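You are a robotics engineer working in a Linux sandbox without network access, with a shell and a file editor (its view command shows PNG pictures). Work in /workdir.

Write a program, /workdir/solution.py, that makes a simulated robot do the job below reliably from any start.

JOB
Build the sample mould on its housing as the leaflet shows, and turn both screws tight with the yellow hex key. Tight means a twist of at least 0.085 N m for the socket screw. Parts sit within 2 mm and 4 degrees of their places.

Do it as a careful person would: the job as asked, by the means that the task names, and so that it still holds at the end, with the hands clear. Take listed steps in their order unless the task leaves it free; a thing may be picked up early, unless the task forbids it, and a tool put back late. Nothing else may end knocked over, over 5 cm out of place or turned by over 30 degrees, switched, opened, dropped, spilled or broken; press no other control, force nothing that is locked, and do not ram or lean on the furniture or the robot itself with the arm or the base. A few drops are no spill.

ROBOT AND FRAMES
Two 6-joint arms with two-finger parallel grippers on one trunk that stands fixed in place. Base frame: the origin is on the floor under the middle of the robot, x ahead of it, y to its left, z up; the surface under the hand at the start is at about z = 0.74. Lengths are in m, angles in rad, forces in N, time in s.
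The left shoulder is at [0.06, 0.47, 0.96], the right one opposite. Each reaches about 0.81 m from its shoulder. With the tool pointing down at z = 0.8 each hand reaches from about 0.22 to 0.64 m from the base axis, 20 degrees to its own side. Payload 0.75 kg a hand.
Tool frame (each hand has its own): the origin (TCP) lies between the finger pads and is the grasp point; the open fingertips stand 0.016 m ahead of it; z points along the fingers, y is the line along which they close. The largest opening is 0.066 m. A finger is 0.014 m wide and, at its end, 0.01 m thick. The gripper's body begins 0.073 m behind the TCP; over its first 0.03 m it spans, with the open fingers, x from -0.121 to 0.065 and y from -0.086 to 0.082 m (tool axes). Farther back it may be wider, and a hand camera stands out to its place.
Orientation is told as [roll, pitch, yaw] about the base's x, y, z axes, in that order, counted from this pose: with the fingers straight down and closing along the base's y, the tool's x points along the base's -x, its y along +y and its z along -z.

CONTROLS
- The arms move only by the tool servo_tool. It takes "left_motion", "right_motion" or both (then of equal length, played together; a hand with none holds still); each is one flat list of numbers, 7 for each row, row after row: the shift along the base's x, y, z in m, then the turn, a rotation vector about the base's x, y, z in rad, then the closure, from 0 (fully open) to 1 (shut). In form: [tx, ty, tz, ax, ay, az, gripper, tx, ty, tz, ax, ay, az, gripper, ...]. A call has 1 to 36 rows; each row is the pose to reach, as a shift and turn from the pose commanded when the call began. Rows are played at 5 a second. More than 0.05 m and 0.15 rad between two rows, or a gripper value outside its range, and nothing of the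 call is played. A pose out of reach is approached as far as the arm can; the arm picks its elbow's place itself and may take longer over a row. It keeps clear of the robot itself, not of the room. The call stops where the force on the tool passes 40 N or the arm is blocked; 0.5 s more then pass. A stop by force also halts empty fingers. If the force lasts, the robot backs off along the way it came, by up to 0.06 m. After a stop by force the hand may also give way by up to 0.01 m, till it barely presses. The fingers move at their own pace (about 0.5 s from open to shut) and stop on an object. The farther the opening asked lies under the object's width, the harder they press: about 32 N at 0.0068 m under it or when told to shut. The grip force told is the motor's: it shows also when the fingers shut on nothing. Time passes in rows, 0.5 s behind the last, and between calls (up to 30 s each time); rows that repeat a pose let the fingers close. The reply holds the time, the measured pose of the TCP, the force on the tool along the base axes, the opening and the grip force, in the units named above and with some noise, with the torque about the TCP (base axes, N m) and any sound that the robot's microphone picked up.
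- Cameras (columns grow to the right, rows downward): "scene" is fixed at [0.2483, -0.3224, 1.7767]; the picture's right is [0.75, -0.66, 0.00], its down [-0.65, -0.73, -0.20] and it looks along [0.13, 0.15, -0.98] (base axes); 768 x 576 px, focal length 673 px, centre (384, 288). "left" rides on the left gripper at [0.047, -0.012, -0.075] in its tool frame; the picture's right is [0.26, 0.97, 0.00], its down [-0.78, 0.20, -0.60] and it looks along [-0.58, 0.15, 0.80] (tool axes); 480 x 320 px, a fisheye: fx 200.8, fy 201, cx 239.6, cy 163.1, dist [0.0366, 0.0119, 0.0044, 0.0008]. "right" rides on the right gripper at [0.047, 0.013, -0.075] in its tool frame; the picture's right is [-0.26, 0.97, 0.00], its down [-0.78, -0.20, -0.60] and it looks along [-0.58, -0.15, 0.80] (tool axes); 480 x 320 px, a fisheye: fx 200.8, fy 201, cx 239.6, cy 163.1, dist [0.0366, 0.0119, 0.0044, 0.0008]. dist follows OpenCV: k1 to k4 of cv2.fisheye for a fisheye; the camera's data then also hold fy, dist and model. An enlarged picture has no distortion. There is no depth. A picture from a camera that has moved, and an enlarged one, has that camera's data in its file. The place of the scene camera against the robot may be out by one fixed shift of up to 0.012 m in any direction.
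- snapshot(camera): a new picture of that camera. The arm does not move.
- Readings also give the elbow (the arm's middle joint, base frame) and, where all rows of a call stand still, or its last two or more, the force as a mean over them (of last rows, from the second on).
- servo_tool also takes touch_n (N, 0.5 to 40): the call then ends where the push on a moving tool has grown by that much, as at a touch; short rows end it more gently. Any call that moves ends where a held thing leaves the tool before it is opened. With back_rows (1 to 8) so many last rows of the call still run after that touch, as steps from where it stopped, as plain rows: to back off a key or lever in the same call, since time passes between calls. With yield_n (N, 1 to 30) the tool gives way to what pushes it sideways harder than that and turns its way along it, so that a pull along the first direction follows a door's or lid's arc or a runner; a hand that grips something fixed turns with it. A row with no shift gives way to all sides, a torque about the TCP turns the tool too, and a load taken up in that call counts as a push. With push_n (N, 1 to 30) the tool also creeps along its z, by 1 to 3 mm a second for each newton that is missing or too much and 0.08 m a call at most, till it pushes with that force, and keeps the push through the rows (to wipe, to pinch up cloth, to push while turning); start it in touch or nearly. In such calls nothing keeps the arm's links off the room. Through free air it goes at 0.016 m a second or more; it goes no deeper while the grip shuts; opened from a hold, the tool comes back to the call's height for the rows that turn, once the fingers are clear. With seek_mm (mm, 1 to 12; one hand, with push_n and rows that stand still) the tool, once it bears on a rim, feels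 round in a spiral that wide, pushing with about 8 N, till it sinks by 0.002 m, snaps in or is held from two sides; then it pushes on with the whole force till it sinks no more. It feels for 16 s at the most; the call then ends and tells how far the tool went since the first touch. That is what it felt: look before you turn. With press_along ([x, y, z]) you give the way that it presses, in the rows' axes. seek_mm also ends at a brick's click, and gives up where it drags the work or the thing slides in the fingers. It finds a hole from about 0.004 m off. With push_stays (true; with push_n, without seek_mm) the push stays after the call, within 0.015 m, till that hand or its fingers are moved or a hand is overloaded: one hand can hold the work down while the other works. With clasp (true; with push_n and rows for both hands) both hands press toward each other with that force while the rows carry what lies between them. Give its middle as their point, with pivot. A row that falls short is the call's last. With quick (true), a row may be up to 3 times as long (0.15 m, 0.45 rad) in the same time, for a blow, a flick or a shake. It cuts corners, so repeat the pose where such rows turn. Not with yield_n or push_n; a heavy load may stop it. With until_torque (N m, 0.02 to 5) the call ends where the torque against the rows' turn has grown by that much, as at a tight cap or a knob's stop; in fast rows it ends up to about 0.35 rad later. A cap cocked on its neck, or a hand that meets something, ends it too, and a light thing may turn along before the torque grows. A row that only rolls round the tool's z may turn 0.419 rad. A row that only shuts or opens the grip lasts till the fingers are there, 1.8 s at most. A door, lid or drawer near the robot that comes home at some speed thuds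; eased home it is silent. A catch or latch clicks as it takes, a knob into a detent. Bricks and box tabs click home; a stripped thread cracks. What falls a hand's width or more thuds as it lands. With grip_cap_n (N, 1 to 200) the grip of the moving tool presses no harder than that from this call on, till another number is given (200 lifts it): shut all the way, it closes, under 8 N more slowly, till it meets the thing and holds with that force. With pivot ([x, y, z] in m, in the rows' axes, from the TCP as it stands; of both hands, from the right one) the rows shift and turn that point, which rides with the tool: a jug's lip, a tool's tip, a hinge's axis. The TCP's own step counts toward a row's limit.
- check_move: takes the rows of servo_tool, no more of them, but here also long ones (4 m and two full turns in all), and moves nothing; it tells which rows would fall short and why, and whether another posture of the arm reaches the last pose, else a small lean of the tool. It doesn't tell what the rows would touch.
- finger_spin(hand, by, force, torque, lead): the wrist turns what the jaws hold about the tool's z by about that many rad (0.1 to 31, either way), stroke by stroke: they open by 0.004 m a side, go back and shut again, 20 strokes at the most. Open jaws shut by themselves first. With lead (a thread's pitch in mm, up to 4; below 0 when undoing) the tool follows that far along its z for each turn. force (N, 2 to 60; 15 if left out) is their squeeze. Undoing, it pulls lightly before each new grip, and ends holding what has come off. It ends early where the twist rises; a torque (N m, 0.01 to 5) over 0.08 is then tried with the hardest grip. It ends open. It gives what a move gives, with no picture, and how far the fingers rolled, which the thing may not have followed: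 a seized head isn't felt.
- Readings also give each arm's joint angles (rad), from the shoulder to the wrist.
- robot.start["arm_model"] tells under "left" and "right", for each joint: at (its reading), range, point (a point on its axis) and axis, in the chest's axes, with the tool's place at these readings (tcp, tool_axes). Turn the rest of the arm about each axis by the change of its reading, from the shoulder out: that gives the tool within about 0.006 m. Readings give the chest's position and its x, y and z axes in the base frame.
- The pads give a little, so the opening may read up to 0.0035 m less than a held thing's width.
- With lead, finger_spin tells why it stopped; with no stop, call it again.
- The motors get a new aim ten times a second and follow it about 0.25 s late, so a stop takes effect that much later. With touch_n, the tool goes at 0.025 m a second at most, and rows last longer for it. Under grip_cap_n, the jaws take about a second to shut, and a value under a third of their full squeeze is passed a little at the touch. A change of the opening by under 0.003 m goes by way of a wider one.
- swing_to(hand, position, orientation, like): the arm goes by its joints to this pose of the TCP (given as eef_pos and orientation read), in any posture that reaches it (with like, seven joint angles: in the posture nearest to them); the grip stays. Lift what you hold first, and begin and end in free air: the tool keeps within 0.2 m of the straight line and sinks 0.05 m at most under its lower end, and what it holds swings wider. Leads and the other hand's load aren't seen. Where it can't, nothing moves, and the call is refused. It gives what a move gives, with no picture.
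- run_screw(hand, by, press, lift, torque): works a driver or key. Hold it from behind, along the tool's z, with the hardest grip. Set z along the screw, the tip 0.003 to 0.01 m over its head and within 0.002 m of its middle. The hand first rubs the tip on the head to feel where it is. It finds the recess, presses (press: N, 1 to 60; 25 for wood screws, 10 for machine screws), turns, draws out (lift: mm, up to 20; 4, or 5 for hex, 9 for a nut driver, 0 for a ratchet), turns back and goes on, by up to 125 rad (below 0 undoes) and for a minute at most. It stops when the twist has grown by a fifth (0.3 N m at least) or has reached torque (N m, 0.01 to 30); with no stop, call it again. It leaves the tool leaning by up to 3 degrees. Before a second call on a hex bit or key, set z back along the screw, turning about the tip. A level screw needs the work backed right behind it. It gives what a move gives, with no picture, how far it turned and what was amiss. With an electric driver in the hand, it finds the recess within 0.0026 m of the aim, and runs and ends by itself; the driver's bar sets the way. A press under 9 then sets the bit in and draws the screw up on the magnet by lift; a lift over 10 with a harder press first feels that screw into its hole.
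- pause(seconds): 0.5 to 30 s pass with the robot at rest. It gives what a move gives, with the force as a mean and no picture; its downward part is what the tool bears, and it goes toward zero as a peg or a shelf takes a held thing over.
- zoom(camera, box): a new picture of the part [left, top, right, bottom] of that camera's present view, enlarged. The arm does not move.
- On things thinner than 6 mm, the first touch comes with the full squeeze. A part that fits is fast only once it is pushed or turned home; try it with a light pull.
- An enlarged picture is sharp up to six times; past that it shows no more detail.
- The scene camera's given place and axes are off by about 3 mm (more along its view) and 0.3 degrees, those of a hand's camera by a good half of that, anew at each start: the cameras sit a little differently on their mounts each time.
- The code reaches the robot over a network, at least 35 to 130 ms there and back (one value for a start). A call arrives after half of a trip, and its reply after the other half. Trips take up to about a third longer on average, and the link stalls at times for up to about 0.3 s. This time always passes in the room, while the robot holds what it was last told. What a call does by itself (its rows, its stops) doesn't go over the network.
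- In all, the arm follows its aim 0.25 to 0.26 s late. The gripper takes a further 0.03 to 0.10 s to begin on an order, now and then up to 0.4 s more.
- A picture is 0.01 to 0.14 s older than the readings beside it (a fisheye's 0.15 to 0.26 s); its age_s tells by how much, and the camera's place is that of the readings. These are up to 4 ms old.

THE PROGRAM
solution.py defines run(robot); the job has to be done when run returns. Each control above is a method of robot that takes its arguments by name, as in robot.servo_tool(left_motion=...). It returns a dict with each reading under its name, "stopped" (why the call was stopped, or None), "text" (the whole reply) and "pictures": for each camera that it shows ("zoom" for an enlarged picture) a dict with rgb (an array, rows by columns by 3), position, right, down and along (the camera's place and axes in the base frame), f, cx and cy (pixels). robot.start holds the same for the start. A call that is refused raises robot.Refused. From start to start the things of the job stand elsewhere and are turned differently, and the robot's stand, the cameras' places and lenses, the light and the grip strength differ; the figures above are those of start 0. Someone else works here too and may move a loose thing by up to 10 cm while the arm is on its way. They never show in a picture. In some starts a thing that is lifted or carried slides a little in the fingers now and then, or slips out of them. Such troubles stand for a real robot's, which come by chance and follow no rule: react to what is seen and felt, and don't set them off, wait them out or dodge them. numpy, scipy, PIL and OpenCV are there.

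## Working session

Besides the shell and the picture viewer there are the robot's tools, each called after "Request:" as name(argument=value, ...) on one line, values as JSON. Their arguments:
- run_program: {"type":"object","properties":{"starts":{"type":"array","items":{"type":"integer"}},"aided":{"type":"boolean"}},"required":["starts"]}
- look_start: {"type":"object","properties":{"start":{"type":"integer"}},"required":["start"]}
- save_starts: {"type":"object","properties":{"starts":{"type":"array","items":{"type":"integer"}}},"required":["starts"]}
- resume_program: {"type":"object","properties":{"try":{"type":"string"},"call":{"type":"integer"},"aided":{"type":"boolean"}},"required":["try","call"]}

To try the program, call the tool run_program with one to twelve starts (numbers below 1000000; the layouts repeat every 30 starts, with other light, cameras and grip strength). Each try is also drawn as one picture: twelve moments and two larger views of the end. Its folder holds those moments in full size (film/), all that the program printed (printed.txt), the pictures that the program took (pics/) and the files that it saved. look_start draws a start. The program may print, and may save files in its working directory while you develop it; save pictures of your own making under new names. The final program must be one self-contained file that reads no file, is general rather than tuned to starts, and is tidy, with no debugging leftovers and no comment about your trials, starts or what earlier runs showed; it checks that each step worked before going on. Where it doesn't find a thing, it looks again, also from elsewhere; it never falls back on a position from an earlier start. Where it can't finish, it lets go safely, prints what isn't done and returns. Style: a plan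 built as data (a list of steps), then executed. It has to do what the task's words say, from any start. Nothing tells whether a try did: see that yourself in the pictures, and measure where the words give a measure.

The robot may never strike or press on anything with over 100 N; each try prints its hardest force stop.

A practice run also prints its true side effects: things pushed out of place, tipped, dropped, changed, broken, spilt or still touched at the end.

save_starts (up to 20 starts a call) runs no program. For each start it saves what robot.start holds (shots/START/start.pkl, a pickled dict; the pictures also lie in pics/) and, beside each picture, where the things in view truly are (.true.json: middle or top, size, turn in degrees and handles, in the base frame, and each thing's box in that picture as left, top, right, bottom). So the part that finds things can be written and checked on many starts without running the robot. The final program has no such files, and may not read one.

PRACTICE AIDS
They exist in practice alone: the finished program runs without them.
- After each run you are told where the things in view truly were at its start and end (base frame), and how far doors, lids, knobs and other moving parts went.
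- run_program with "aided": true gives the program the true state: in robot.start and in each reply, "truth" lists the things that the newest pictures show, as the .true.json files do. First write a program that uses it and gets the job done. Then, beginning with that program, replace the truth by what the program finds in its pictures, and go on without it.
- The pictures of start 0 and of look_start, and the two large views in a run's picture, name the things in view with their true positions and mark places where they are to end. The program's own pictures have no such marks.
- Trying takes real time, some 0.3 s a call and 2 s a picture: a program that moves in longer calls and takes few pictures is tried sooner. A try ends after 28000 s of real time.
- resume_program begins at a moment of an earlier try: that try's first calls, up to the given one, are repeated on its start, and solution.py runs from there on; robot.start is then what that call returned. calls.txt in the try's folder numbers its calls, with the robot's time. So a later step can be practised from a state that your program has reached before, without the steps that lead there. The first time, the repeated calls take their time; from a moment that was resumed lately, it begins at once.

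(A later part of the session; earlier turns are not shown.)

```bash
cd /workdir; cat src/j_handle.py
```

```text
# ---------------------------------------------------------------- taking and putting

IN_HAND = (1.0, 0.15, 1.0), (0.4, 2, 0.4)
SLIDE = (0.7, 0.03, 0.7), (0.1, 1.5, 0.1)
SLIP = (5, 0.1, 5), (0.3, 10, 0.3)
SNATCHED = (2, 1.5, 2), (6, 4, 3)
BRINK = 0.018
SPOTS = box_corners(np.arange(0.27, 0.55, 0.045), np.arange(-0.45, 0.36, 0.05), (TABLE,))
Verdict = namedtuple('Verdict', 'score quality T')


def resting(T):
    """The spread of a thing that was put down in this pose."""
    return spread_of((1.5, 1.5, 0.05), (0.1, 0.1, 2), T[:3, :3].T)


def lift_at(kind, T):
    return min(np.ptp(carry(T, SHAPES[kind].corners)[:, 2]), 0.04) + 0.016


class Changed(Trouble):
    """A close look shows that a part lies otherwise than its grip was planned for."""


class Handler(Surveyor):
    """Takes parts and puts them down."""

    def slides_freely(self, thing, end):
        obstacles = self.obstacles([thing], 0)
        way = [(thing.shape, between(thing.world, end, share)) for share in np.linspace(0.125, 1, 8)]
        room = obstacles.room([(thing.shape, thing.world)], 0.01)
        return self.inland(carry(end, thing.shape.corners)) > BRINK and (
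            obstacles.room(way, 0.01) >= min(0.7 * room, room) - (3 if thing.leans else 0.5) * MM)

    def sources(self, thing):
        """The ways to take a part: as it lies or, if it is too heavy to lift out there, drawn nearer first."""
        where = self.arms, thing.kind, thing.world, self.obstacles([thing], 0), lift_at(thing.kind, thing.world)
        yield Station(*where)
        out = min(((thing.middle - arm.chain.shoulder) * [1, 1, 0] for arm in self.arms), key=norm)
        if thing.kind in HEAVY and not thing.leans and norm(out) > HEAVY_REACH - 0.02:
            for length, turn in product(np.arange(0.02, 0.15, 0.02), (0, 25, -25, 50, -50, 70, -70)):
                slide = -length * rot(UP * turn * DEG) @ unit(out)
                if norm(out + slide) < HEAVY_REACH - 0.02 and self.slides_freely(thing, shifted(thing.world, slide)):
                    station = Station(*where, slide=slide)
                    if station.best()[1]:
                        yield station
                        return

    def places(self, thing, spots, attitude, yaws, grips, extra=0.0):
        """The stations at those of these spots on the table where a part has room in this attitude."""
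        obstacles, stations = self.obstacles([thing], 0), []
        for spot, yaw in product(spots, yaws):
            T = flat(spot, yaw * DEG) @ attitude
            room, corners = obstacles.room([(thing.shape, T)], 0.04), carry(T, thing.shape.corners)
            if room > 0.015 and self.inland(corners) > BRINK and corners[:, 0].min() > 0.23:
                cost = extra + ((0.04 - room) / 0.02) ** 2 + (max(0.09 - self.inland(spot), 0) / 0.04) ** 2
                stations.append(Station(self.arms, thing.kind, T, obstacles, lift_at(thing.kind, T), extra=cost, grips=grips))
        return stations

    def relays(self, thing, found, grips=None):
        """Free places on the table for a part, upright or lying as it was found."""
        lying = min(attitudes_of(thing.kind), key=lambda attitude: abs(tilt_of(attitude) - tilt_of(found)))
        yaws = () if thing.kind == 'key' else (0,) if thing.kind in ROUND else range(0, 180, 30)
        upright = self.places(thing, SPOTS, np.eye(4), yaws, grips, 12 * (thing.kind == 'pin'))
        return upright + (self.places(thing, SPOTS, lying, range(0, 360, 30), grips) if tilt_of(lying) > 0.2 else [])

    def chain_to(self, thing, goals):
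        relays = None
        for source in self.sources(thing):
            if np.isfinite(source.least).any():
                chain = cheapest_chain(source, [], goals, 17.0)
                if not chain:
                    relays = relays or self.relays(thing, thing.world)
                    chain = cheapest_chain(source, relays, goals)
                if chain:
                    return chain
        return None

    def neighbours(self, thing, within):
        """The loose parts near this one, the nearest first."""
        body = Obstacles([(thing.shape, thing.world)], 0)
        rooms = {t: body.room([(t.shape, t.world)], within) for t in self.loose() if t is not thing}
        return sorted((t for t in rooms if rooms[t] < within), key=rooms.get)

    def burdens(self, thing):
        """The parts that lie or lean on this one."""
        return [t for t in self.neighbours(thing, 3 * MM) if t.kind != 'pin' and (
            t.corners[:, 2].min() > thing.corners[:, 2].min() + 4 * MM or t.leans and 'plate' in t.kind and not thing.leans)]

    def outlook(self, thing, T):
        """What it would cost to take a plate that has been shoved to this pose."""
        upside_down, obstacles = T[2, 2] < 0, self.obstacles([thing], 0)
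        where = self.arms, thing.kind, T, obstacles, lift_at(thing.kind, T)
        grips = snatches_of(thing.kind) if upside_down else None
        cost = min(Station(*where, grips=grips).best()[0], 12 + Station(*where, lifted=False, grips=grips).best()[0])
        return min(cost, 40 if thing.leans else np.inf) + 16 * upside_down

    def best_shove(self, thing):
        """The push that most cheaply brings a plate to where it can be gripped, and the plate's pose after it."""
        obstacles, lift, best = self.obstacles([thing], 0), lift_at(thing.kind, thing.world), (np.inf, None, None)
        on_edge, lengths = abs(thing.world[2, 2]) < 0.3, (0.04, 0.06) if thing.leans else (0.03, 0.055, 0.08, 0.11, 0.14, 0.18)
        for quarter, skew in product((1, 3) if on_edge else range(4), np.array([0, 20, -20]) * DEG):
            bearing, rakes = yaw_of(thing.world) + quarter * np.pi / 2 + skew, None
            for length in lengths:
                end = shifted(turned(thing.world, UP * skew, thing.middle), -length * heading(bearing))
                if self.slides_freely(thing, end):
                    rakes = rakes or rakes_at(thing, bearing, 44 if quarter % 2 else 20)
                    slide = -(length + 0.003 + 0.03 * abs(skew)) * heading(bearing)
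                    cost, hop = Station(self.arms, thing.kind, thing.world, obstacles, lift, (0,), lifted=False,
                                        slide=slide, grips=rakes, poses=thing.world[None]).best()
                    if hop:
                        end = turned(end, np.cross(heading(bearing), UP) * on_edge, carry(end, thing.shape.middle))
                        end = face_up(thing.kind, levelled(thing.kind, end)) if thing.leans else end
                        best = min(best, (cost + 30 * length + 14 * abs(skew) + self.outlook(thing, end), hop, end),
                                   key=lambda option: option[0])
        return best[1:]

    def hop_to_right(self, thing):
        """A hop that brings a tumbled part nearer to lying upright: onto an edge from which it sinks flat, or on end."""
        kind, obstacles = thing.kind, self.obstacles([thing], 0)
        where = self.arms, kind, thing.world, obstacles, lift_at(kind, thing.world)
        source = Station(*where, grips=snatches_of(kind))
        choices = [choice for choice in range(len(source.least)) if source.stop_for(choice)]
        if not choices:
            return None
        grips = [source.grips[g] for g in sorted({choice % len(source.grips) for choice in choices})]
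        reach = np.min([np.linalg.norm(SPOTS - self.arms[side].chain.shoulder, axis=1)
                        for side in {choice // len(source.grips) for choice in choices}], 0)
        others = self.obstacles(table=0)
        rooms = [others.room([(thing.shape, flat(spot, yaw)) for yaw in (0, np.pi / 2)], 0.1) for spot in SPOTS]
        spots = SPOTS[np.argsort(0.5 * np.maximum(reach - 0.5, 0) - rooms)[:10]]
        turns = [((roll * DEG, 0, 0), abs(wrap(roll, 180)) / 7 + 16 * (roll > 90)) for roll in (0, 20, 40, 180, 200, 220)
                 if roll < 90 or thing.leans] + [((0, np.pi / 2, 0), 8)] * int(thing.T[2, 2] < -0.3)
        goals = [place for turn, extra in turns
                 for place in self.places(thing, spots, grounded(kind, turn), range(0, 360, 30), grips, extra)]
        return goals and cheapest_chain(Station(*where, grips=grips), [], goals, 80.0)

    def hop_aside(self, thing, other):
        """A hop that takes a part well away from another."""
        places = [place for place in self.relays(thing, thing.world) if norm(place.T[:3, 3] - other.middle) > 0.15]
        return places and next(filter(None, (cheapest_chain(source, [], places) for source in self.sources(thing))), None)

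    def make_way(self, thing):
        """Look closely at a part that can't be taken. Then right it, shove it, or move what lies on it or hems it in."""
        arm = not thing.examined and self.hover_over(thing.corners)
        if arm:
            self.belief.loosen(thing, resting(thing.T))
            return self.inspect(arm, thing, afresh=True)
        for other in self.burdens(thing) or [thing] + self.neighbours(thing, 0.09):
            chain = other is not thing and not self.burdens(other) and self.hop_aside(other, thing)
            if not chain and other.kind in BLOCKS and (other.leans or other.T[2, 2] < 0):
                chain = self.hop_to_right(other)
            if chain:
                self.pick(other, chain[0])
                return self.put(other, chain[0])
            hop, end = self.best_shove(other) if 'plate' in other.kind and (other is thing or other.leans) else (None, None)
            if hop:
                return self.shove(other, hop, end)
        for other in [thing] + self.burdens(thing):
            self.forget(other)
        raise Trouble(f'no grip leads the {thing.kind} to its place')

    def inspect(self, arm, thing, afresh=False):
        """Measure a part from the hand, with what lies round it."""
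        around = thing.middle + box_corners((-1, 1), (-1, 1), (0,)) * 0.035
        view = self.hand_view(arm, np.vstack([thing.corners, around]))
        if thing is arm.held:
            self.check_hold(thing, [view])
        elif afresh and thing.kind in BLOCKS and thing.parent is None:
            self.reconsider(thing, view)
        if not self.study([view], self.sights(), [thing]):
            if thing is not arm.held:
                self.forget(thing)
            raise Trouble(f'the {thing.kind} is not where it was')
        thing.examined = True

    def reconsider(self, thing, view):
        """A part may lean, lie flat after all, or be the other way up. Go by that if the view agrees better."""
        known = thing.T

        def judge(guess, freedom):
            thing.T = guess
            fit = self.belief.fit([view], [thing], self.things)
            fit.prior[:6, :6] += freedom * askew(thing, view.node.world[:3, 3], 4, 5, 6)
            T = fit.run(1500).things[0].T
            fit.undo()
            thing.T = known
            return Verdict(fit.support.get(thing, 0) - 0.45 * fit.seen.get(thing, 0) + 3 * T[2, 2], fit.quality(), T)

        near = judge(known, 0)
        wide = max((judge(T, 1) for T in [known] + [levelled(thing.kind, known)] * thing.leans), key=lambda v: v.score)
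        flipped = wide if thing.kind in TWO_FACED else judge(wide.T @ flip_of(thing.kind), 1)
        log('reconsider', thing.kind, [(round(v.score), round(v.quality, 2), round(tilt_of(v.T) / DEG)) for v in (near, wide, flipped)])
        if flipped.score > max(near.score, wide.score) + 12 and flipped.quality > 0.45:
            self.lay(thing, flipped.T)
        elif wide.quality > max(near.quality + 0.07, 0.45):
            self.lay(thing, wide.T)

    def check_hold(self, thing, views):
        """A held thing may have slid in the fingers: search widely, and go by that if the views agree better."""
        self.belief.loosen(thing, self.in_grip(thing, *SLIDE))
        near = self.belief.fit(views, [thing], self.things).run()
        strained = norm(near.offset()[:3]) > 3.5 * MM
        near.undo()
        wide = self.belief.fit(views, [thing], self.things)
        wide.prior[:6, :6] += self.in_grip(thing, *SLIP)
        slid = wide.run(1500).things[0].T
        wide.undo()
        if wide.quality() > near.quality() + (-0.02 if strained else 0.05):
            log('SLID', thing.kind, mmdeg(gap(thing.T, slid)), near.quality(), wide.quality())
            thing.T = slid
            self.belief.enter(thing, self.in_grip(thing, *IN_HAND))

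    def has_slid(self, arm, hop, shift, turn):
        """Has the held thing moved in the fingers by more than this, against the grip as it was planned?"""
        step = gap(np.eye(4), arm.held.T @ inv(hop.take.station.T) @ hop.take.tool)
        return norm(step[:3]) > shift or norm(step[3:]) > turn

    def attach(self, arm, thing, grip):
        """The pads have centred the part and turned it square to themselves."""
        planned = inv(grip)
        step = gap(planned, inv(arm.T) @ thing.world)
        middle = carry(inv(arm.T), thing.middle) * [1, 0, 1] + carry(planned, thing.shape.middle) * [0, 1, 0]
        T = nudged(planned, step * [0, 0, 0, 0, 1, 0])
        thing.T, thing.parent = shifted(T, middle - carry(T, thing.shape.middle)), arm
        across_edges = abs(grip[2, 1]) > 0.1
        arm.held, arm.gripped = thing, arm.width - 4 * MM * across_edges
        self.belief.enter(thing, self.in_grip(thing, *(SNATCHED if across_edges else IN_HAND)))

    def in_grip(self, thing, shift, turn):
        """The spread of a held part that may shift along the tool's axes and turn about the pads."""
        back = inv(thing.T)
        lever = np.eye(6)
        lever[:3, 3:] = np.cross(carry(back, FINGERTIP / 2), np.eye(3)).T
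        return lever @ spread_of(shift, turn, back[:3, :3]) @ lever.T

    def detach(self, arm, parent, T, spread):
        thing, arm.held = arm.held, None
        thing.T, thing.parent = T, parent
        self.belief.enter(thing, spread)

    def reach_for(self, thing, hop):
        """Bring the fingers to their place at a part; return that place in the part's axes."""
        arm, station = hop.arm, hop.take.station
        grip = inv(station.T) @ hop.take.tool
        self.open_hand(arm, hop.take.opening)
        self.travel(arm, shifted(thing.world @ grip, UP * station.lift))
        self.belief.loosen(thing, resting(thing.T))
        self.inspect(arm, thing, afresh=True)
        change = gap(station.T, thing.world)
        if thing.kind in BLOCKS and thing.parent is None and (
                abs(change[2]) > 3 * MM or norm(change[3:5]) > 4 * DEG or abs(change[5]) > 20 * DEG):
            raise Changed(f'the {thing.kind} lies otherwise than it seemed')
        arm.glide(shifted(thing.world @ grip, UP * min(station.lift - 0.01, 0.03)), 0.02)
        arm.glide(shifted(thing.world @ grip, UP * 0.006), 0.012)
        self.inspect(arm, thing)
        arm.glide(shifted(thing.world @ grip, UP * MM))
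        arm.settle(thing.world @ grip, FINGERTIP, 1.0, 0.8)
        return grip

    def shove(self, thing, hop, end):
        arm, station = hop.arm, hop.take.station
        self.reach_for(thing, hop)
        arm.glide(shifted(arm.T, station.slide), 0.01, free=False)
        thing.T = end
        self.belief.enter(thing, spread_of((6, 6, 0.05), (0.1, 0.1, 6)))
        arm.glide(shifted(arm.T, UP * station.lift), 0.015)
        self.inspect(arm, thing)

    def take_hold(self, thing, hop):
        arm, station = hop.arm, hop.take.station
        grip = self.reach_for(thing, hop)
        arm.grip(max(hop.width - 0.009, 0))
        if not -4.2 * MM < arm.width - hop.width < 2 * MM:
            arm.grip(hop.take.opening)
            arm.glide(shifted(arm.T, UP * station.lift))
            raise Trouble(f'the {arm.side} hand missed the {thing.kind}')
        self.attach(arm, thing, grip)

    def pick(self, thing, hop):
        arm, station = hop.arm, hop.take.station
        self.take_hold(thing, hop)
        wedged = thing.kind in BLOCKS and not lies_flat(thing.kind, station.T)
        arm.hop = hop
        if station.slide.any():
            arm.glide(shifted(arm.T, station.slide + UP * MM), 0.01, free=False)
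        arm.glide(shifted(arm.T, UP * min(station.lift, 0.04)), 0.015)
        if wedged:
            self.withdraw(arm)
        self.inspect(arm, thing)

    def release(self, arm, hop, parent, T, spread):
        self.detach(arm, parent, T, spread)
        arm.grip(hop.give.opening, 0.004)
        arm.glide(shifted(arm.T, UP * hop.give.station.lift), 0.02)

    def put(self, thing, hop, look=True):
        """Set the held part down. If it has turned far in the fingers, it is left to right itself."""
        arm = hop.arm
        goal = hop.give.T @ inv(hop.take.T) @ hop.take.station.T

        def aim(height):
            turn = gap(goal @ inv(thing.T), hop.give.tool)[3:]
            T = turned(goal, unit(turn) * max(norm(turn) - 6 * DEG, 0), carry(goal, thing.shape.middle))
            lowest = [carry(place, thing.shape.corners)[:, 2].min() for place in (goal, T)]
            return shifted(T, UP * (height + lowest[0] - lowest[1])) @ inv(thing.T)

        self.travel(arm, aim(0.025))
        for height in (0.006, -0.0007):
            if look:
                self.inspect(arm, thing)
            arm.glide(aim(height), 0.01, free=height > 0)
        T = face_up(thing.kind, shifted(goal, (thing.middle - carry(goal, thing.shape.middle)) * [1, 1, 0]))
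        self.release(arm, hop, None, T, resting(T))
        self.inspect(arm, thing, afresh=thing.leans)

    def withdraw(self, arm):
        """Go straight up till the hand and its load are clear of everything."""
        obstacles = self.obstacles()
        for _ in range(12):
            if obstacles.room(arm.bodies(), 0.008) >= 0.008:
                return
            arm.step_to(self.raised(arm, arm.q, 0.011), free=False)

    def put_back(self, arm, look):
        """Set the held part where it was or, if that wasn't the bare table, on a free place."""
        hop, take = arm.hop, arm.hop.take
        give = take._replace(T=shifted(take.T, take.station.slide), tool=shifted(take.tool, take.station.slide))
        if carry(take.T, arm.held.shape.corners)[:, 2].min() > TABLE + 2.5 * MM:
            places = sorted(self.relays(arm.held, take.station.T, take.station.grips), key=lambda place: place.least[hop.choice])
            give = next(filter(None, (place.stop_for(hop.choice) for place in places)), give)
        self.withdraw(arm)
        self.put(arm.held, hop._replace(give=give), look)

    def let_go(self, arm):
        thing = arm.held
        self.detach(arm, None, thing.world, resting(thing.world))
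        self.forget(thing)
        arm.grip(min(arm.width + 0.007, WIDEST), 0.004)

    def free_hand(self, arm):
        """Set down what the hand holds, as gently as may be, and take the hand out of the way."""
        for look in (True, False):
            if arm.held and not arm.emptied:
                with suppress(Trouble):
                    self.put_back(arm, look)
        if arm.held:
            self.let_go(arm)
        self.withdraw(arm)
        self.park(arm)
```

```bash
cd /workdir; cat src/k_build.py src/w_plan.py; cat u16.py u17.py u1.py
```

```text
# ---------------------------------------------------------------- building

# A part's place in the housing's axes, and the heights of its foot at which it meets something on its way; in mm.
Seat = namedtuple('Seat', 'kind x z gates within')
SEATED = spread_of((0.4, 0.4, 0.15), (0.3, 0.3, 0.6))
DROPPED_IN = spread_of((0.6, 0.6, 1.2), (1.2, 1.2, 0.8))


def place_of(seat, above=0):
    return pose(np.array([seat.x, 0, seat.z + above]) * MM)


def goal_of(hop, seat):
    """The pose in which this hop brings its part to the seat."""
    return place_of(seat) @ inv(hop.give.station.T) @ hop.give.T @ inv(hop.take.T) @ hop.take.station.T


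class Builder(Handler):
    """Sets parts into the mould."""

    def __init__(self, robot):
        super().__init__(robot)
        self.seat, self.filled = None, []

    def seat_stations(self, seat, thing):
        """Where a part may be let go: in its place or, well down on the guide posts, a little above it."""
        obstacles, stations = self.obstacles([thing], 0), []
        for drop in [0] + [drop for drop in (8, 16, 26) if seat.z + drop < seat.gates[-1] - 20]:
            T, lift = self.base_of(seat).world @ place_of(seat, drop), (seat.gates[0] - seat.z - drop + 14) * MM
            stations.append(Station(self.arms, seat.kind, T, obstacles, lift, (7, 4), 0.35 * drop, weight=2, lifted=False,
                                    poses=spun(T, 24) if seat.kind == 'key' else None))
        return stations

    def bring_nearer(self, seat):
        """One move that brings a part nearer to this seat. If it ends with the part in hand, return the last hop."""
        things = [thing for thing in self.loose() if thing.kind == seat.kind]
        if not things:
            raise Trouble(f'no {seat.kind} is to be seen')
        chains = [(thing, self.chain_to(thing, self.seat_stations(seat, thing))) for thing in things if not self.burdens(thing)]
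        chains = [(thing, chain) for thing, chain in chains if chain]
        if not chains:
            return self.make_way(things[0])
        thing, chain = min(chains, key=lambda option: option[1][0].cost)
        self.pick(thing, chain[0])
        return chain[0] if len(chain) == 1 else self.put(thing, chain[0])

    def fetch(self, seat):
        """Take up a part for this seat, by way of the table if need be; return its last hop."""
        for _ in range(10):
            with suppress(Changed):
                hop = self.bring_nearer(seat)
                if hop:
                    return hop
        raise Trouble(f'the {seat.kind} does not come within reach')

    def base_of(self, seat):
        return self.all_of('key stand')[0] if seat.kind == 'key' else self.housing

    def post_helper(self, arm, marks, poses):
        """Let the other hand look on, out of the way of these poses."""
        postures = [arm.q] + [q for q in map(arm.joints_for, poses) if q is not None]
        T = self.vantage(arm.other, marks, [body for q in postures for body in arm.bodies(q, loaded=False)])
        if T is not None and T is not arm.other.T:
            rows = self.free_route(arm.other, arm.other.joints_for(T))
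            if rows is not None:
                self.go(arm.other, rows)

    def watch(self, arm, things, points, sure):
        """Measure things with every camera that sees these points."""
        arm.other.rest()
        views = [self.hand_view(arm, points)]
        if in_sight(self.scene.world[:3, 3], points, [], self.screens()).mean() > 0.3:
            views.append(self.scene_view(points))
        if np.abs(arm.other.fisheye(points).mean(0) / arm.other.lens[2] - 0.5).max() < 0.35:
            views.append(self.hand_view(arm.other, points))
        if arm.held:
            self.check_hold(arm.held, views)
        fit = self.study(views, things, sure)
        if not fit:
            raise Trouble(f'the {sure[0].kind} is not seen where it should be')
        return fit

    def watch_seat(self, arm, thing, seat):
        base = self.base_of(seat)
        around = box_corners((seat.x - 35, seat.x + 35), (-27, 27), (seat.gates[0] - 15, seat.gates[0] + 5))
        points = np.vstack([thing.corners, carry(base.world, around * MM)])
        fit = self.watch(arm, [t for t in self.things if t is thing or base in t.lineage()], points, [thing])
        for earlier in self.filled if seat.kind == 'pin' or seat.kind == 'retainer plate' and arm.held else ():
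            pin = self.occupant(earlier)
            if earlier.kind == 'pin' and pin and pin is not thing and fit.seen.get(pin, 0) > 40 and fit.quality([pin]) < 0.25:
                self.forget(pin)
                self.seat = earlier
                raise Trouble('a pin no longer stands in its place')

    def occupant(self, seat):
        return next((t for t in self.all_of(seat.kind) if t.parent is self.housing and abs(t.T[0, 3] / MM - seat.x) < 8), None)

    def mount(self, seat):
        """Fill this seat, and first any earlier one that has lost its part."""
        for each in [earlier for earlier in self.filled if not self.occupant(earlier)] + [seat]:
            self.seat = each
            self.find(each.kind)
            self.fill(each)
        self.filled.append(seat)

    def set_in(self, hop, seat, goal):
        insertion = Insertion(self, hop, seat, goal)
        insertion.approach()
        insertion.run()

    def fill(self, seat):
        thing = self.occupant(seat)
        if thing:
            hop = self.revisit(thing, seat)
        else:
            hop = self.fetch(seat)
            thing = hop.arm.held
            self.set_in(hop, seat, goal_of(hop, seat))
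        for _ in range(3):
            if self.seated(hop.arm, thing, seat):
                return
            hop = hop._replace(take=hop.give)
            self.take_hold(thing, hop)
            insertion = Insertion(self, hop, seat, place_of(seat))
            hop.arm.glide(insertion.aim(insertion.height + 2), free=False)
            insertion.run()
        raise Trouble(f'the {seat.kind} does not come to rest in its place')

    def revisit(self, thing, seat):
        """Bring the hands back to a seat, one of them ready to take the part in it."""
        hop = min((station.best() for station in self.seat_stations(seat, thing)), key=lambda option: option[0])[1]
        if hop is None:
            raise Trouble(f'no hand reaches the place of the {seat.kind}')
        self.open_hand(hop.arm, hop.take.opening)
        self.travel(hop.arm, shifted(hop.take.tool, UP * hop.take.station.lift))
        self.post_helper(hop.arm, thing.corners, [hop.take.tool])
        return hop

    def seated(self, arm, thing, seat):
        """Look whether a part that was let go lies in its place."""
        try:
            self.watch_seat(arm, thing, seat)
        except Trouble:
            if self.seat is seat:
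                self.forget(thing)
            raise
        step = gap(place_of(seat), thing.T)
        log('seated', seat.kind, mmdeg(step))
        if step[2] > 1.6 * MM or norm(step[3:5]) > (8 if seat.kind == 'screw' else 3) * DEG:
            return False
        thing.T = shifted(place_of(seat), step[:3] * [1, 1, 0])
        self.belief.enter(thing, SEATED)
        return True

    def look_into_seat(self):
        """A part that was lost over the mould may have fallen into its place."""
        seat = self.seat
        lost = [at for kind, at in self.letdowns[-1:] if seat and kind == seat.kind and kind in self.missing()]
        if lost and not self.occupant(seat) and norm((lost[0] - self.housing.middle)[:2]) < 0.08:
            thing = self.add(seat.kind, place_of(seat), DROPPED_IN)
            thing.parent = self.housing
            try:
                self.watch_seat(self.revisit(thing, seat).arm, thing, seat)
            except Trouble:
                self.things.remove(thing)


class Insertion:
    """Lowers a held thing to its goal, which is told in the axes of the housing or of the key's stand.

    From the height of free fall down it is guided on all sides, and may be let go if the hand gets no lower.
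    """

    def __init__(self, cell, hop, seat, goal):
        self.cell, self.hop, self.arm, self.thing, self.seat, self.goal = cell, hop, hop.arm, hop.arm.held, seat, goal
        self.foot = carry(inv(goal), np.array([seat.x, 0, seat.z]) * MM)
        self.base, self.aside = cell.base_of(seat), np.zeros(2)
        drop = (inv(self.base.world) @ hop.give.station.T)[2, 3] / MM - seat.z
        self.floor = seat.z + (drop + 2 if drop > 4 else 0)
        self.free_fall = min(self.floor + 12, seat.gates[-1] - 4)

    def aim(self, height):
        T = shifted(self.goal, np.r_[self.aside, height - self.seat.z] * MM)
        return self.base.world @ T @ inv(self.thing.T)

    @property
    def height(self):
        return carry(inv(self.base.world) @ self.thing.world, self.foot)[2] / MM

    def measure(self):
        cell, arm = self.cell, self.arm
        cell.watch_seat(arm, self.thing, self.seat)
        room = cell.obstacles().room([(arm.shape, self.aim(self.free_fall))], 0)
        log('  room', round(room / MM, 1))
        if self.seat.kind != 'key' and (room < -1.5 * MM or cell.has_slid(arm, self.hop, 0.012, 20 * DEG)):
            raise Trouble(f'the {self.thing.kind} has slid in the fingers')

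    def lower(self):
        """Go down, slowly and only when well aimed at each gate, till the part stops; is it home?"""
        arm, seat, point, stalls = self.arm, self.seat, carry(self.thing.T, self.foot), 0
        for count in range(50):
            height = self.height
            gates = [gate for gate in seat.gates if gate < height + 2]
            ahead = height - max(gates + [self.floor])
            astray = norm(arm.miss(self.aim(height), point)[:2]) / MM - seat.within - 0.02 * count
            log('  lower', round(height, 1), mmdeg(arm.miss(self.aim(height), point)), arm.wrench[:3], stalls)
            if height < self.floor - 0.3 or stalls > (3 if height < self.floor + 1.5 else 4):
                break
            step = min(2.5, ahead + 1 - 1.5 * astray) if gates and ahead > 0.5 and not stalls else 2.5 + 1.5 * stalls
            if ahead > 7 and not stalls:
                arm.step_to(arm.joints_for(self.aim(height - min(ahead - 4, 9))), free=False)
            else:
                dither = 0.8 * MM * heading(2.4 * count) * (stalls > 0 and height > self.floor + 2)
                arm.creep(shifted(self.aim(height - step), dither), point)
            stalls = stalls + 1 if step > (2 if ahead > 1 else 1) and height - self.height < 0.3 else 0
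        return self.height < self.floor + 2.8

    def approach(self):
        arm, seat = self.arm, self.seat
        self.cell.travel(arm, self.aim(seat.gates[0] + 14))
        corners = SHAPES[seat.kind].corners
        half = np.abs(corners[corners[:, 2] < 0.03, :2]).max(0) / MM + 2
        marks = box_corners(seat.x + half[0] * np.array([-1, 0, 1]), (-half[1], half[1]), (seat.gates[0] + 2,))
        self.cell.post_helper(arm, carry(self.base.world, marks * MM), [self.aim(self.floor)])
        self.measure()
        arm.glide(self.aim(seat.gates[0] + 3.5), 0.006)

    def feel_way_in(self):
        for attempt in range(12):
            self.measure()
            with suppress(Stopped):
                if self.lower():
                    return
            log(' STUCK', self.height)
            if attempt and self.height < self.free_fall:
                return
            self.aside = 0.45 * np.sqrt(attempt) * heading(2.4 * attempt)[:2]
            self.arm.glide(self.aim(self.height + 3.5), free=False)
        raise Trouble(f'the {self.thing.kind} does not go in')

    def run(self):
        """Set the thing in and let go; after trouble, draw it back out."""
        try:
            self.feel_way_in()
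        except Trouble:
            if not self.arm.emptied and self.height < self.seat.gates[0] + 5:
                self.arm.glide(self.aim(self.seat.gates[0] + 10), 0.008, free=False)
            raise
        if self.seat.kind == 'key':
            self.cell.release(self.arm, self.hop, self.base, self.goal, IN_STAND)
        else:
            self.cell.release(self.arm, self.hop, self.base, place_of(self.seat), DROPPED_IN)


# ---------------------------------------------------------------- the plan

Step = namedtuple('Step', 'title action arguments')
GOES = 8

PLAN = [
    Step('survey the table', Fitter.survey, ()),
    Step('get to know the left arm', Fitter.calibrate, ('left',)),
    Step('get to know the right arm', Fitter.calibrate, ('right',)),
    Step('find every part', Fitter.take_stock, ()),
    Step('mount the ejector plate', Fitter.mount, (Seat('ejector plate', 0, 16, (104,), 0.8),)),
    Step('stand the first ejector pin', Fitter.mount, (Seat('pin', -13, 20.5, (26,), 0.2),)),
    Step('stand the second ejector pin', Fitter.mount, (Seat('pin', 13, 20.5, (26,), 0.2),)),
    Step('mount the retainer plate', Fitter.mount, (Seat('retainer plate', 0, 26, (104, 91), 0.8),)),
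    Step('mount the first return spring', Fitter.mount, (Seat('spring', -38, 36, (104,), 0.8),)),
    Step('mount the second return spring', Fitter.mount, (Seat('spring', 38, 36, (104,), 0.8),)),
    Step('mount the core plate', Fitter.mount, (Seat('core plate', 0, 66, (104, 91), 0.8),)),
    Step('set the core insert in', Fitter.mount, (Seat('insert', 0, 78, (91, 86), 0.3),)),
    Step('mount the cavity plate', Fitter.mount, (Seat('cavity plate', 0, 86, (104, 94), 0.8),)),
    Step('set the sprue bush in', Fitter.mount, (Seat('bush', 0, 94.5, (106,), 0.2),)),
    Step('set the first screw in', Fitter.mount, (Seat('screw', -18, 106, (113.7,), 0.3),)),
    Step('set the second screw in', Fitter.mount, (Seat('screw', 18, 106, (113.7,), 0.3),)),
    Step('tighten the first screw', Fitter.tighten, (0,)),
    Step('tighten the second screw', Fitter.tighten, (1,)),
    Step('put the key back', Fitter.return_key, ()),
    Step('take the hands away', Fitter.clear_hands, ()),
]


def carry_out(fitter, step):
    """Try a step; after trouble, recover and try again. Did it work?"""
    for go in range(GOES):
        try:
            if go:
                fitter.recover()
            step.action(fitter, *step.arguments)
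            return True
        except (Trouble, LookupError, ValueError, fitter.robot.Refused) as trouble:
            print(f'Trouble at "{step.title}": {trouble}')
    return False


def run(robot):
    fitter = Fitter(robot)
    for number, step in enumerate(PLAN):
        if not carry_out(fitter, step):
            with suppress(Trouble, LookupError, ValueError, robot.Refused):
                fitter.clear_hands()
            print('Not done:', '; '.join(left.title for left in PLAN[number:]))
            return
    print('The mould is built and both screws are tight.')
from u1 import *
for run,ck,kind in (('033_start26','9','core plate'),('033_start27','3','ejector plate')):
    cell=ld(run,ck); th=cell.all_of(kind)[0]; print(kind,th.middle,yaw_of(th.world)/DEG, [round(norm((th.middle-a.chain.shoulder)[:2]),3) for a in cell.arms], cell.arms[0].chain.shoulder)
    t0=time.process_time()
    h,end=cell.best_shove(th); print('cpu',time.process_time()-t0)
    print(h.arm.side,h.cost,'slide',h.take.station.slide,'tool',h.take.tool[:3,3],h.take.tool[:3,2],h.take.tool[:3,1],'open',h.take.opening,'end',end[:3,3],yaw_of(end)/DEG, cell.outlook(th,end))
    obstacles, lift=cell.obstacles([th],0), lift_at(kind,th.world)
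    print('direct',Station(cell.arms,kind,th.world,obstacles,lift).best()[0],Station(cell.arms,kind,th.world,obstacles,lift,lifted=False).best()[0])
    for quarter,skew in product(range(4),np.array([0,20,-20])*DEG):
        bearing=yaw_of(th.world)+quarter*np.pi/2+skew; rakes=rakes_at(th,bearing,44 if quarter%2 else 20); out=[]
        for length in (0.03,0.055,0.08,0.11,0.14,0.18):
            end=shifted(turned(th.world,UP*skew,th.middle),-length*heading(bearing))
            slide=-(length+0.003+0.03*abs(skew))*heading(bearing)
            c,hop=Station(cell.arms,kind,th.world,obstacles,lift,(0,),lifted=False,slide=slide,grips=rakes,poses=th.world[None]).best()
            out.append(f"{'f' if cell.slides_freely(th,end) else '-'}{c:.0f}/{cell.outlook(th,end):.0f}")
        print(round(wrap(bearing)/DEG),round(skew/DEG),out)
from t4 import *
run='033_start54'; kind='screw'; P=np.array([.198,-.451,TABLE]); ims=[]
import re
ns=sorted(int(re.search(r'seek(\d+)',f)[1]) for f in glob.glob(f'runs/{run}/ck_seek*'))
for n in [n for n in ns if 1093<=n<=1161]:
    cell,e=restore(f'/workdir/runs/{run}/ck_seek{n}.pkl',Fake(0))
    for t in cell.things: t.shape=SHAPES[t.kind]
    v=View(dict(rgb=e['rgb'],f=e['f'],cx=e['centre'][0]+.5,cy=e['centre'][1]+.5),e['node'],cell.screens()+([(PLATFORM,np.eye(4))] if e['area'] is None else []))
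    area=np.array(cell.area if e['area'] is None else e['area'])
    px,d=v.project(P[None]); ins=v.inside(px)[0] and d[0]>0
    print(n,np.round(area,2).tolist(),ins)
    if not ins: continue
    s=Search(v,area); s.area=np.array([[.185,.215],[-.47,-.43]])
    o=sorted(s.find(kind,cell.things),key=lambda o:-o[0])
    for w,T in o[:3]: print('  ',round(w,2),np.round(T[:3,3],3),round(tilt_of(T)/DEG))
    if o:
        t=Thing(kind,o[0][1]); vv=v.around(t.corners,40); im=overlay(vv,[t],cell.things); ims+=[cv2.resize(vv.rgb.astype(np.uint8),(400,400)),cv2.resize(im,(400,400))]
Image.fromarray(np.hstack(ims)).save('v/a.png')
print(PLATFORM.corners.min(0),PLATFORM.corners.max(0),BENCH, cell.housing.middle)
from t4 import *
def ld(run,ck):
    cell,e=restore(f'/workdir/runs/{run}/ck_{ck}.pkl',Fake(0))
    for t in cell.things: t.shape=SHAPES[t.kind]
    return cell
if __name__=='__main__':
  cell=ld('032_start24','trouble1199'); th=[t for t in cell.loose()][0]; print(th.kind,th.middle); arm=cell.arms[1]
  print(arm.chain.limits, arm.chain.hand, arm.chain.upper, arm.chain.fore, arm.chain.crook)
  st=next(cell.sources(th)); print(len(st.grips), np.isfinite(st.least).sum())
  ob=cell.obstacles([th],0)
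  for tilt in range(-60,61,10):
    row=[]
    for yaw in range(0,360,30):
        T=tool_pose(th.middle+UP*.003,yaw*DEG,tilt*DEG)@pose(-FINGERTIP); q=arm.chain.ik(T)
        row.append('   --   ' if q is None else f"{ob.room([(hand_shape(17,-1),T)],.02)/MM:3.0f}/{q[4]:.1f}{'*' if np.isfinite(strain(arm,T)) else '!' if arm.chain.room(q)<.03 else ' '}")
    print(f'{tilt:4}',' '.join(row))
```

```bash
cd /workdir; cat src/f_arm.py src/e_belief.py; grep -n "PLATFORM" src/*.py
```

```text
# ---------------------------------------------------------------- the arms

WIDEST = 0.066
ERROR_SIZES = np.r_[np.array([0.7, 0.7, 0.7, 1.0, 3.0, 3.0]) * DEG, np.ones(3) * 8 * MM]
WOBBLE = np.r_[np.ones(3) * 1.0 * MM, np.ones(3) * 0.3 * DEG]
JITTER = np.r_[np.ones(3) * 0.1 * MM, np.ones(3) * 0.05 * DEG]
AIM_WEIGHTS = np.array([1, 1, 0.4, 0.025, 0.025, 0.025])
SAG = np.array([0, 50, 22, 75, 40, 0]) * 1e-3
GIVE = np.array([9, 4.6, 4, 12.5, 11.3, 50]) * 1e-3
STICKING = np.array([3, 10, 10.5, 3.5, 5, 4]) * 1e-3
JOINT_COSTS = np.array([0.1, 0.05, 0.05, 0.14, 0.14, 0.03])
CREEP_SHARES = np.array([0.85, 0.8, 0.7, 0.6, 0.6, 0.6])
CREEP_STEPS = np.array([0.5, 1.2, 1.65, 2, 2, 2]) * 1e-3


class Trouble(Exception):
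    """A step went wrong in a way that another go may mend."""


class Stopped(Trouble):
    """The robot ended a move early."""


class Arm(Node):
    """One arm; the node is the pose where its tool truly is.

    The errors are the offsets of the six joints, the shift of the arm's base, and a rest that
    changes with the posture. The joints stick and sag, so each one is commanded beyond its aim.
    """

    def __init__(self, robot, side, belief):
        super().__init__(np.eye(4))
        self.robot, self.side, self.belief = robot, side, belief
        self.sign = 1 if side == 'left' else -1
        self.chain = Chain(robot.start['arm_model'][side], np.array(robot.start['chest position']))
        self.errors = np.zeros(15)
        self.learnt, self.urge, self.restless = np.zeros((2, 6)), np.zeros(6), False
        self.opening, self.held, self.gripped, self.other = WIDEST, None, 0.0, None
        self.press, self.hop, self.mishaps = 0.0, None, []
        self.q = self.command = np.array(robot.start[side + '_joint angles'])[Chain.REAL]
        belief.enter(self, np.diag(np.r_[ERROR_SIZES, WOBBLE] ** 2))
        self.sense(robot.start)
        picture = robot.start['pictures'][side]
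        self.camera = Node(inv(self.T) @ camera_pose(picture), self)
        self.lens = picture['f'], np.array([picture['cx'], picture['cy']]), np.array(picture['rgb'].shape[1::-1])
        belief.enter(self.camera, spread_of((2, 2, 3), 0.2))

    def true_pose(self, q):
        return nudged(shifted(self.chain.fk(q + self.errors[:6]), self.errors[6:9]), self.errors[9:])

    def joints_for(self, T):
        """The joint readings at which the tool is truly at this pose, or None."""
        q = self.chain.ik(shifted(nudged(T, -self.errors[9:]), -self.errors[6:9]))
        return None if q is None else q - self.errors[:6]

    def sensitivity(self):
        G = np.c_[self.chain.jacobian(self.q + self.errors[:6]), np.eye(6)[:, :3], np.eye(6)]
        return block_diag(self.T[:3, :3].T, self.T[:3, :3].T) @ G

    def correct(self, step):
        self.errors += step
        self.T = self.true_pose(self.q)

    def sense(self, reply):
        axes = Rotation.from_euler('xyz', reply[self.side + '_orientation']).as_matrix() @ TOOL_DOWN
        coarse = np.array(reply[self.side + '_joint angles'])[Chain.REAL]
        q = self.chain.ik(pose(reply[self.side + '_eef_pos'], axes))
        q = coarse if q is None or np.abs(q - coarse).max() > 0.1 else q
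        kept = np.exp(-norm(q - self.q) / 0.6)
        self.errors[9:] *= kept
        self.belief.fade(self, np.r_[np.ones(9), np.full(6, kept)],
                         np.diag(np.r_[np.zeros(9), WOBBLE ** 2 * (1 - kept ** 2) + JITTER ** 2]))
        self.q, self.T = q, self.true_pose(q)
        self.width = reply[self.side + '_grip_width']
        self.wrench = np.r_[reply[self.side + '_wrist_force'], reply[self.side + '_torque']]
        self.shape = hand_shape(round(self.width / MM), self.sign)

    def call(self, control, **arguments):
        reply = getattr(self.robot, control)(**arguments)
        self.sense(reply)
        self.other.sense(reply)
        self.restless, self.urge = True, np.zeros(6)
        return reply

    def rest(self):
        """Take the strain off the joints, which would go on creeping towards their commands."""
        if self.restless:
            self.swing(self.q - self.band(self.q).mean(0))
            self.restless = False

    def bodies(self, q=None, loaded=True):
        """The shapes of the hand, of the two links and of the load, each with its pose."""
        q = self.q if q is None else q
        T, (_, points, axes) = self.true_pose(q), self.chain.frames(q)
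        found = [(self.shape, T)]
        for a, b in (points[1:3], points[2:4]):
            along = unit(b - a)
            found.append((LINK_SHAPE, pose(a, np.c_[np.cross(axes[1], along), axes[1], along])))
        return found + ([(self.held.shape, T @ self.held.T)] if self.held and loaded else [])

    def band(self, q):
        """By how much each joint ends beyond its command when it turns forward (first row) and backward."""
        T, points, axes = self.chain.frames(q)
        lever, outer = (np.cross(at - points, axes)[:, 2] for at in ((T[:3, 3] + points[3]) / 2, T[:3, 3]))
        load = (WEIGHTS.get(self.held.kind, 0) if self.held else 0) - self.press
        middle = SAG * lever + GIVE * outer * load
        half = STICKING * (1 + np.array([0, 2.3 * lever[1] + 0.16 * outer[1] * load, 0, 0, 0, 0]))
        return np.array([middle - half, middle + half]) + self.learnt

    def play(self, commands, openings=None, **stops):
        """Send joint commands as rows of poses."""
        openings = [self.opening] * len(commands) if openings is None else openings
        rows, last = [], self.command
        for command, opening in zip(commands, openings):
            step = gap(self.chain.fk(last), self.chain.fk(command))
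            count = 1 + int(max(norm(step[:3]) / 0.044, norm(step[3:]) / 0.14))
            rows += [(last + (command - last) * (k + 1) / count, opening) for k in range(count)]
            last = command
        for first in range(0, len(rows), 36):
            begin = self.chain.fk(self.command)
            motion = [np.r_[gap(begin, self.chain.fk(command)), np.clip(1 - opening / WIDEST, 0, 1)]
                      for command, opening in rows[first:first + 36]]
            self.command, self.opening = rows[first:first + 36][-1]
            self.check(self.call('servo_tool', **{self.side + '_motion': np.concatenate(motion).tolist()}, **stops))

    def swing(self, command):
        """Send one joint command. This is far more exact than a row."""
        T = self.chain.fk(command)
        try:
            reply = self.call('swing_to', hand=self.side, position=T[:3, 3].tolist(),
                              orientation=Rotation.from_matrix(T[:3, :3] @ TOOL_DOWN).as_euler('xyz').tolist(),
                              like=np.insert(command, 2, 0).tolist())
        except self.robot.Refused:
            return self.play([command])
        self.command = command
        self.check(reply)

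    @property
    def emptied(self):
        return self.held is not None and self.width < self.gripped - 1.8 * MM

    def check(self, reply):
        if reply['stopped']:
            self.command = self.q
            self.learnt[:] = 0
        if self.emptied:
            raise Trouble(f'the {self.held.kind} has left the {self.side} hand')
        if reply['stopped']:
            raise Stopped(f'the {self.side} hand was stopped: {reply["stopped"]}')

    def commands_for(self, path):
        """The commands that give these joint readings, and which way each joint turns last (or 0)."""
        lag, anchor, ways, commands = self.q - self.command, self.q, np.zeros(6), []
        for q in path:
            turning = np.abs(q - anchor) > 0.3e-3
            ways = np.where(turning, np.sign(q - anchor), ways)
            anchor = np.where(turning, q, anchor)
            command = q - np.where(ways == 0, lag, np.where(ways > 0, *self.band(q)))
            command[2] = max(command[2], self.chain.crook + 0.08)
            commands.append(command)
        return commands, ways

    def follow(self, path, **stops):
        """Go through these joint readings, one to a row."""
        self.learnt *= 0.5
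        self.play(self.commands_for(path)[0], **stops)

    def step_to(self, q, free=True):
        """One short move. In free air, learn from where the joints end."""
        before = self.q
        (command,), ways = self.commands_for([q])
        slack = command - (q - before) - self.command
        if np.abs(q - before).max() > 8e-3 and np.abs(slack).max() > 12e-3:
            self.swing(self.command + 0.85 * slack)
        self.swing(command)
        if free:
            stuck = (self.q - before) * ways < np.minimum(0.3 * np.abs(q - before), 1.5e-3)
            news = (self.q - q) * np.abs(ways) - stuck * ways * 0.05 * np.ptp(self.band(q), axis=0)
            self.learnt += np.where(ways > 0, [news, 0.3 * news], [0.3 * news, news])
            self.learnt = np.clip(self.learnt, -0.02, 0.02)

    def line_to(self, T, stride):
        """The joint readings along a straight line, so many metres apart."""
        step = gap(self.T, T)
        count = 1 + int(max(norm(step[:3]) / stride, norm(step[3:]) / (4 * stride)))
        path = [self.joints_for(between(self.T, T, (k + 1) / count)) for k in range(count)]
        if any(q is None for q in path) or np.abs(np.diff([self.q] + path, axis=0)).max() > 1.5:
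            raise Trouble(f'the {self.side} hand cannot reach that far')
        return path

    def glide(self, T, stride=0.025, free=True):
        for q in self.line_to(T, stride):
            self.step_to(q, free)

    def miss(self, T, point):
        return np.r_[carry(T, point) - carry(self.T, point), gap(self.T, T)[3:]]

    def creep(self, T, point):
        """One step of a slow servo that brings a point of the tool to its place in this pose."""
        A = self.chain.jacobian(self.q + self.errors[:6], point) * AIM_WEIGHTS[:, None]
        step = np.linalg.solve(A.T @ A + np.diag(JOINT_COSTS ** 2), A.T @ (self.miss(T, point) * AIM_WEIGHTS))
        urge = np.clip(np.where(step * self.urge > 0, self.urge + 0.28 * step, 1e-6 * step), -0.012, 0.012)
        band = self.band(self.q)
        lead = CREEP_SHARES * np.ptp(band, axis=0) / 2 * np.clip(step / CREEP_STEPS, -1, 1)
        self.swing(self.q - band.mean(0) + lead + 0.52 * step + urge)
        self.urge = urge

    def settle(self, T, point, sideways, height, tries=8):
        """Creep till the point is within so many mm of its place."""
        for _ in range(tries):
            miss = self.miss(T, point) / MM
            if norm(miss[:2]) < sideways and abs(miss[2]) < height:
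                return
            self.creep(T, point)

    def grip(self, opening, pace=0.008):
        """Open or shut the fingers, by so many metres a row."""
        self.rest()
        count = int(np.clip(abs(opening - self.width) / pace, 1, 8))
        self.play([self.command] * (count + 2), list(np.linspace(self.width, opening, count + 1)[1:]) + [opening] * 2)
        return self.width

    def fisheye(self, points, T=None):
        """Where points lie in the hand camera's picture."""
        f, centre, _ = self.lens
        local = carry(inv((self.T if T is None else T) @ self.camera.T), points)
        aside = np.linalg.norm(local[:, :2], axis=1, keepdims=True) + 1e-9
        angle = np.arctan2(aside, local[:, 2:])
        return centre + f * angle * (1 + 0.04 * angle ** 2) * local[:, :2] / aside


# ---------------------------------------------------------------- what is known, and how well

class Belief:
    """The joint covariance of all poses and of the arms' errors: an extended Kalman filter."""

    def __init__(self):
        self.P = np.zeros((0, 0))
        self.slots = {}

    def enter(self, node, spread):
        """Start afresh with this node."""
        if node not in self.slots:
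            self.slots[node] = slice(len(self.P), len(self.P) + len(spread))
            self.P = block_diag(self.P, spread)
        self.fade(node, np.zeros(len(spread)), spread)

    def loosen(self, node, spread):
        self.fade(node, np.ones(len(spread)), spread)

    def fade(self, node, kept, spread):
        slot = self.slots[node]
        self.P[slot] *= kept[:, None]
        self.P[:, slot] *= kept
        self.P[slot, slot] += spread

    def sensitivity(self, nodes):
        G = np.zeros((6 * len(nodes), len(self.P)))
        for k, node in enumerate(nodes):
            G[6 * k:6 * k + 6, self.slots[node]] = node.sensitivity()
        return G

    def spread(self, nodes):
        G = self.sensitivity(nodes)
        return G @ self.P @ G.T + 1e-12 * np.eye(len(G))

    def fit(self, views, things, blockers=()):
        nodes = [n for node in list(things) + [view.node for view in views] for n in node.lineage()]
        free = [node for node in dict.fromkeys(nodes) if node in self.slots]
        return Fit(views, things, free, self.spread(free), blockers)

    def absorb(self, fit):
        """Take over a fit's result, and what follows from it for everything else."""
        offset = fit.offset()
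        fit.undo()
        gain = np.linalg.solve(fit.prior, self.sensitivity(fit.free) @ self.P).T
        self.P -= gain @ (fit.prior - fit.covariance) @ gain.T
        self.P = (self.P + self.P.T) / 2
        for node, slot in self.slots.items():
            node.correct(gain[slot] @ offset)
src/d_models.py:134:PLATFORM = Shape(30).solid(box_corners((-300, 180), (-610, 610), (700, 846)))
src/g_cell.py:49:        return Obstacles(bodies + [(PLATFORM, np.eye(4))], table)
src/g_survey.py:20:        return np.maximum(self.housing.middle[:2, None] + BENCH, [[PLATFORM.corners[:, 0].max()], [-np.inf]])
src/g_survey.py:41:        return View(picture, self.scene, self.screens() + [(PLATFORM, np.eye(4))])
```

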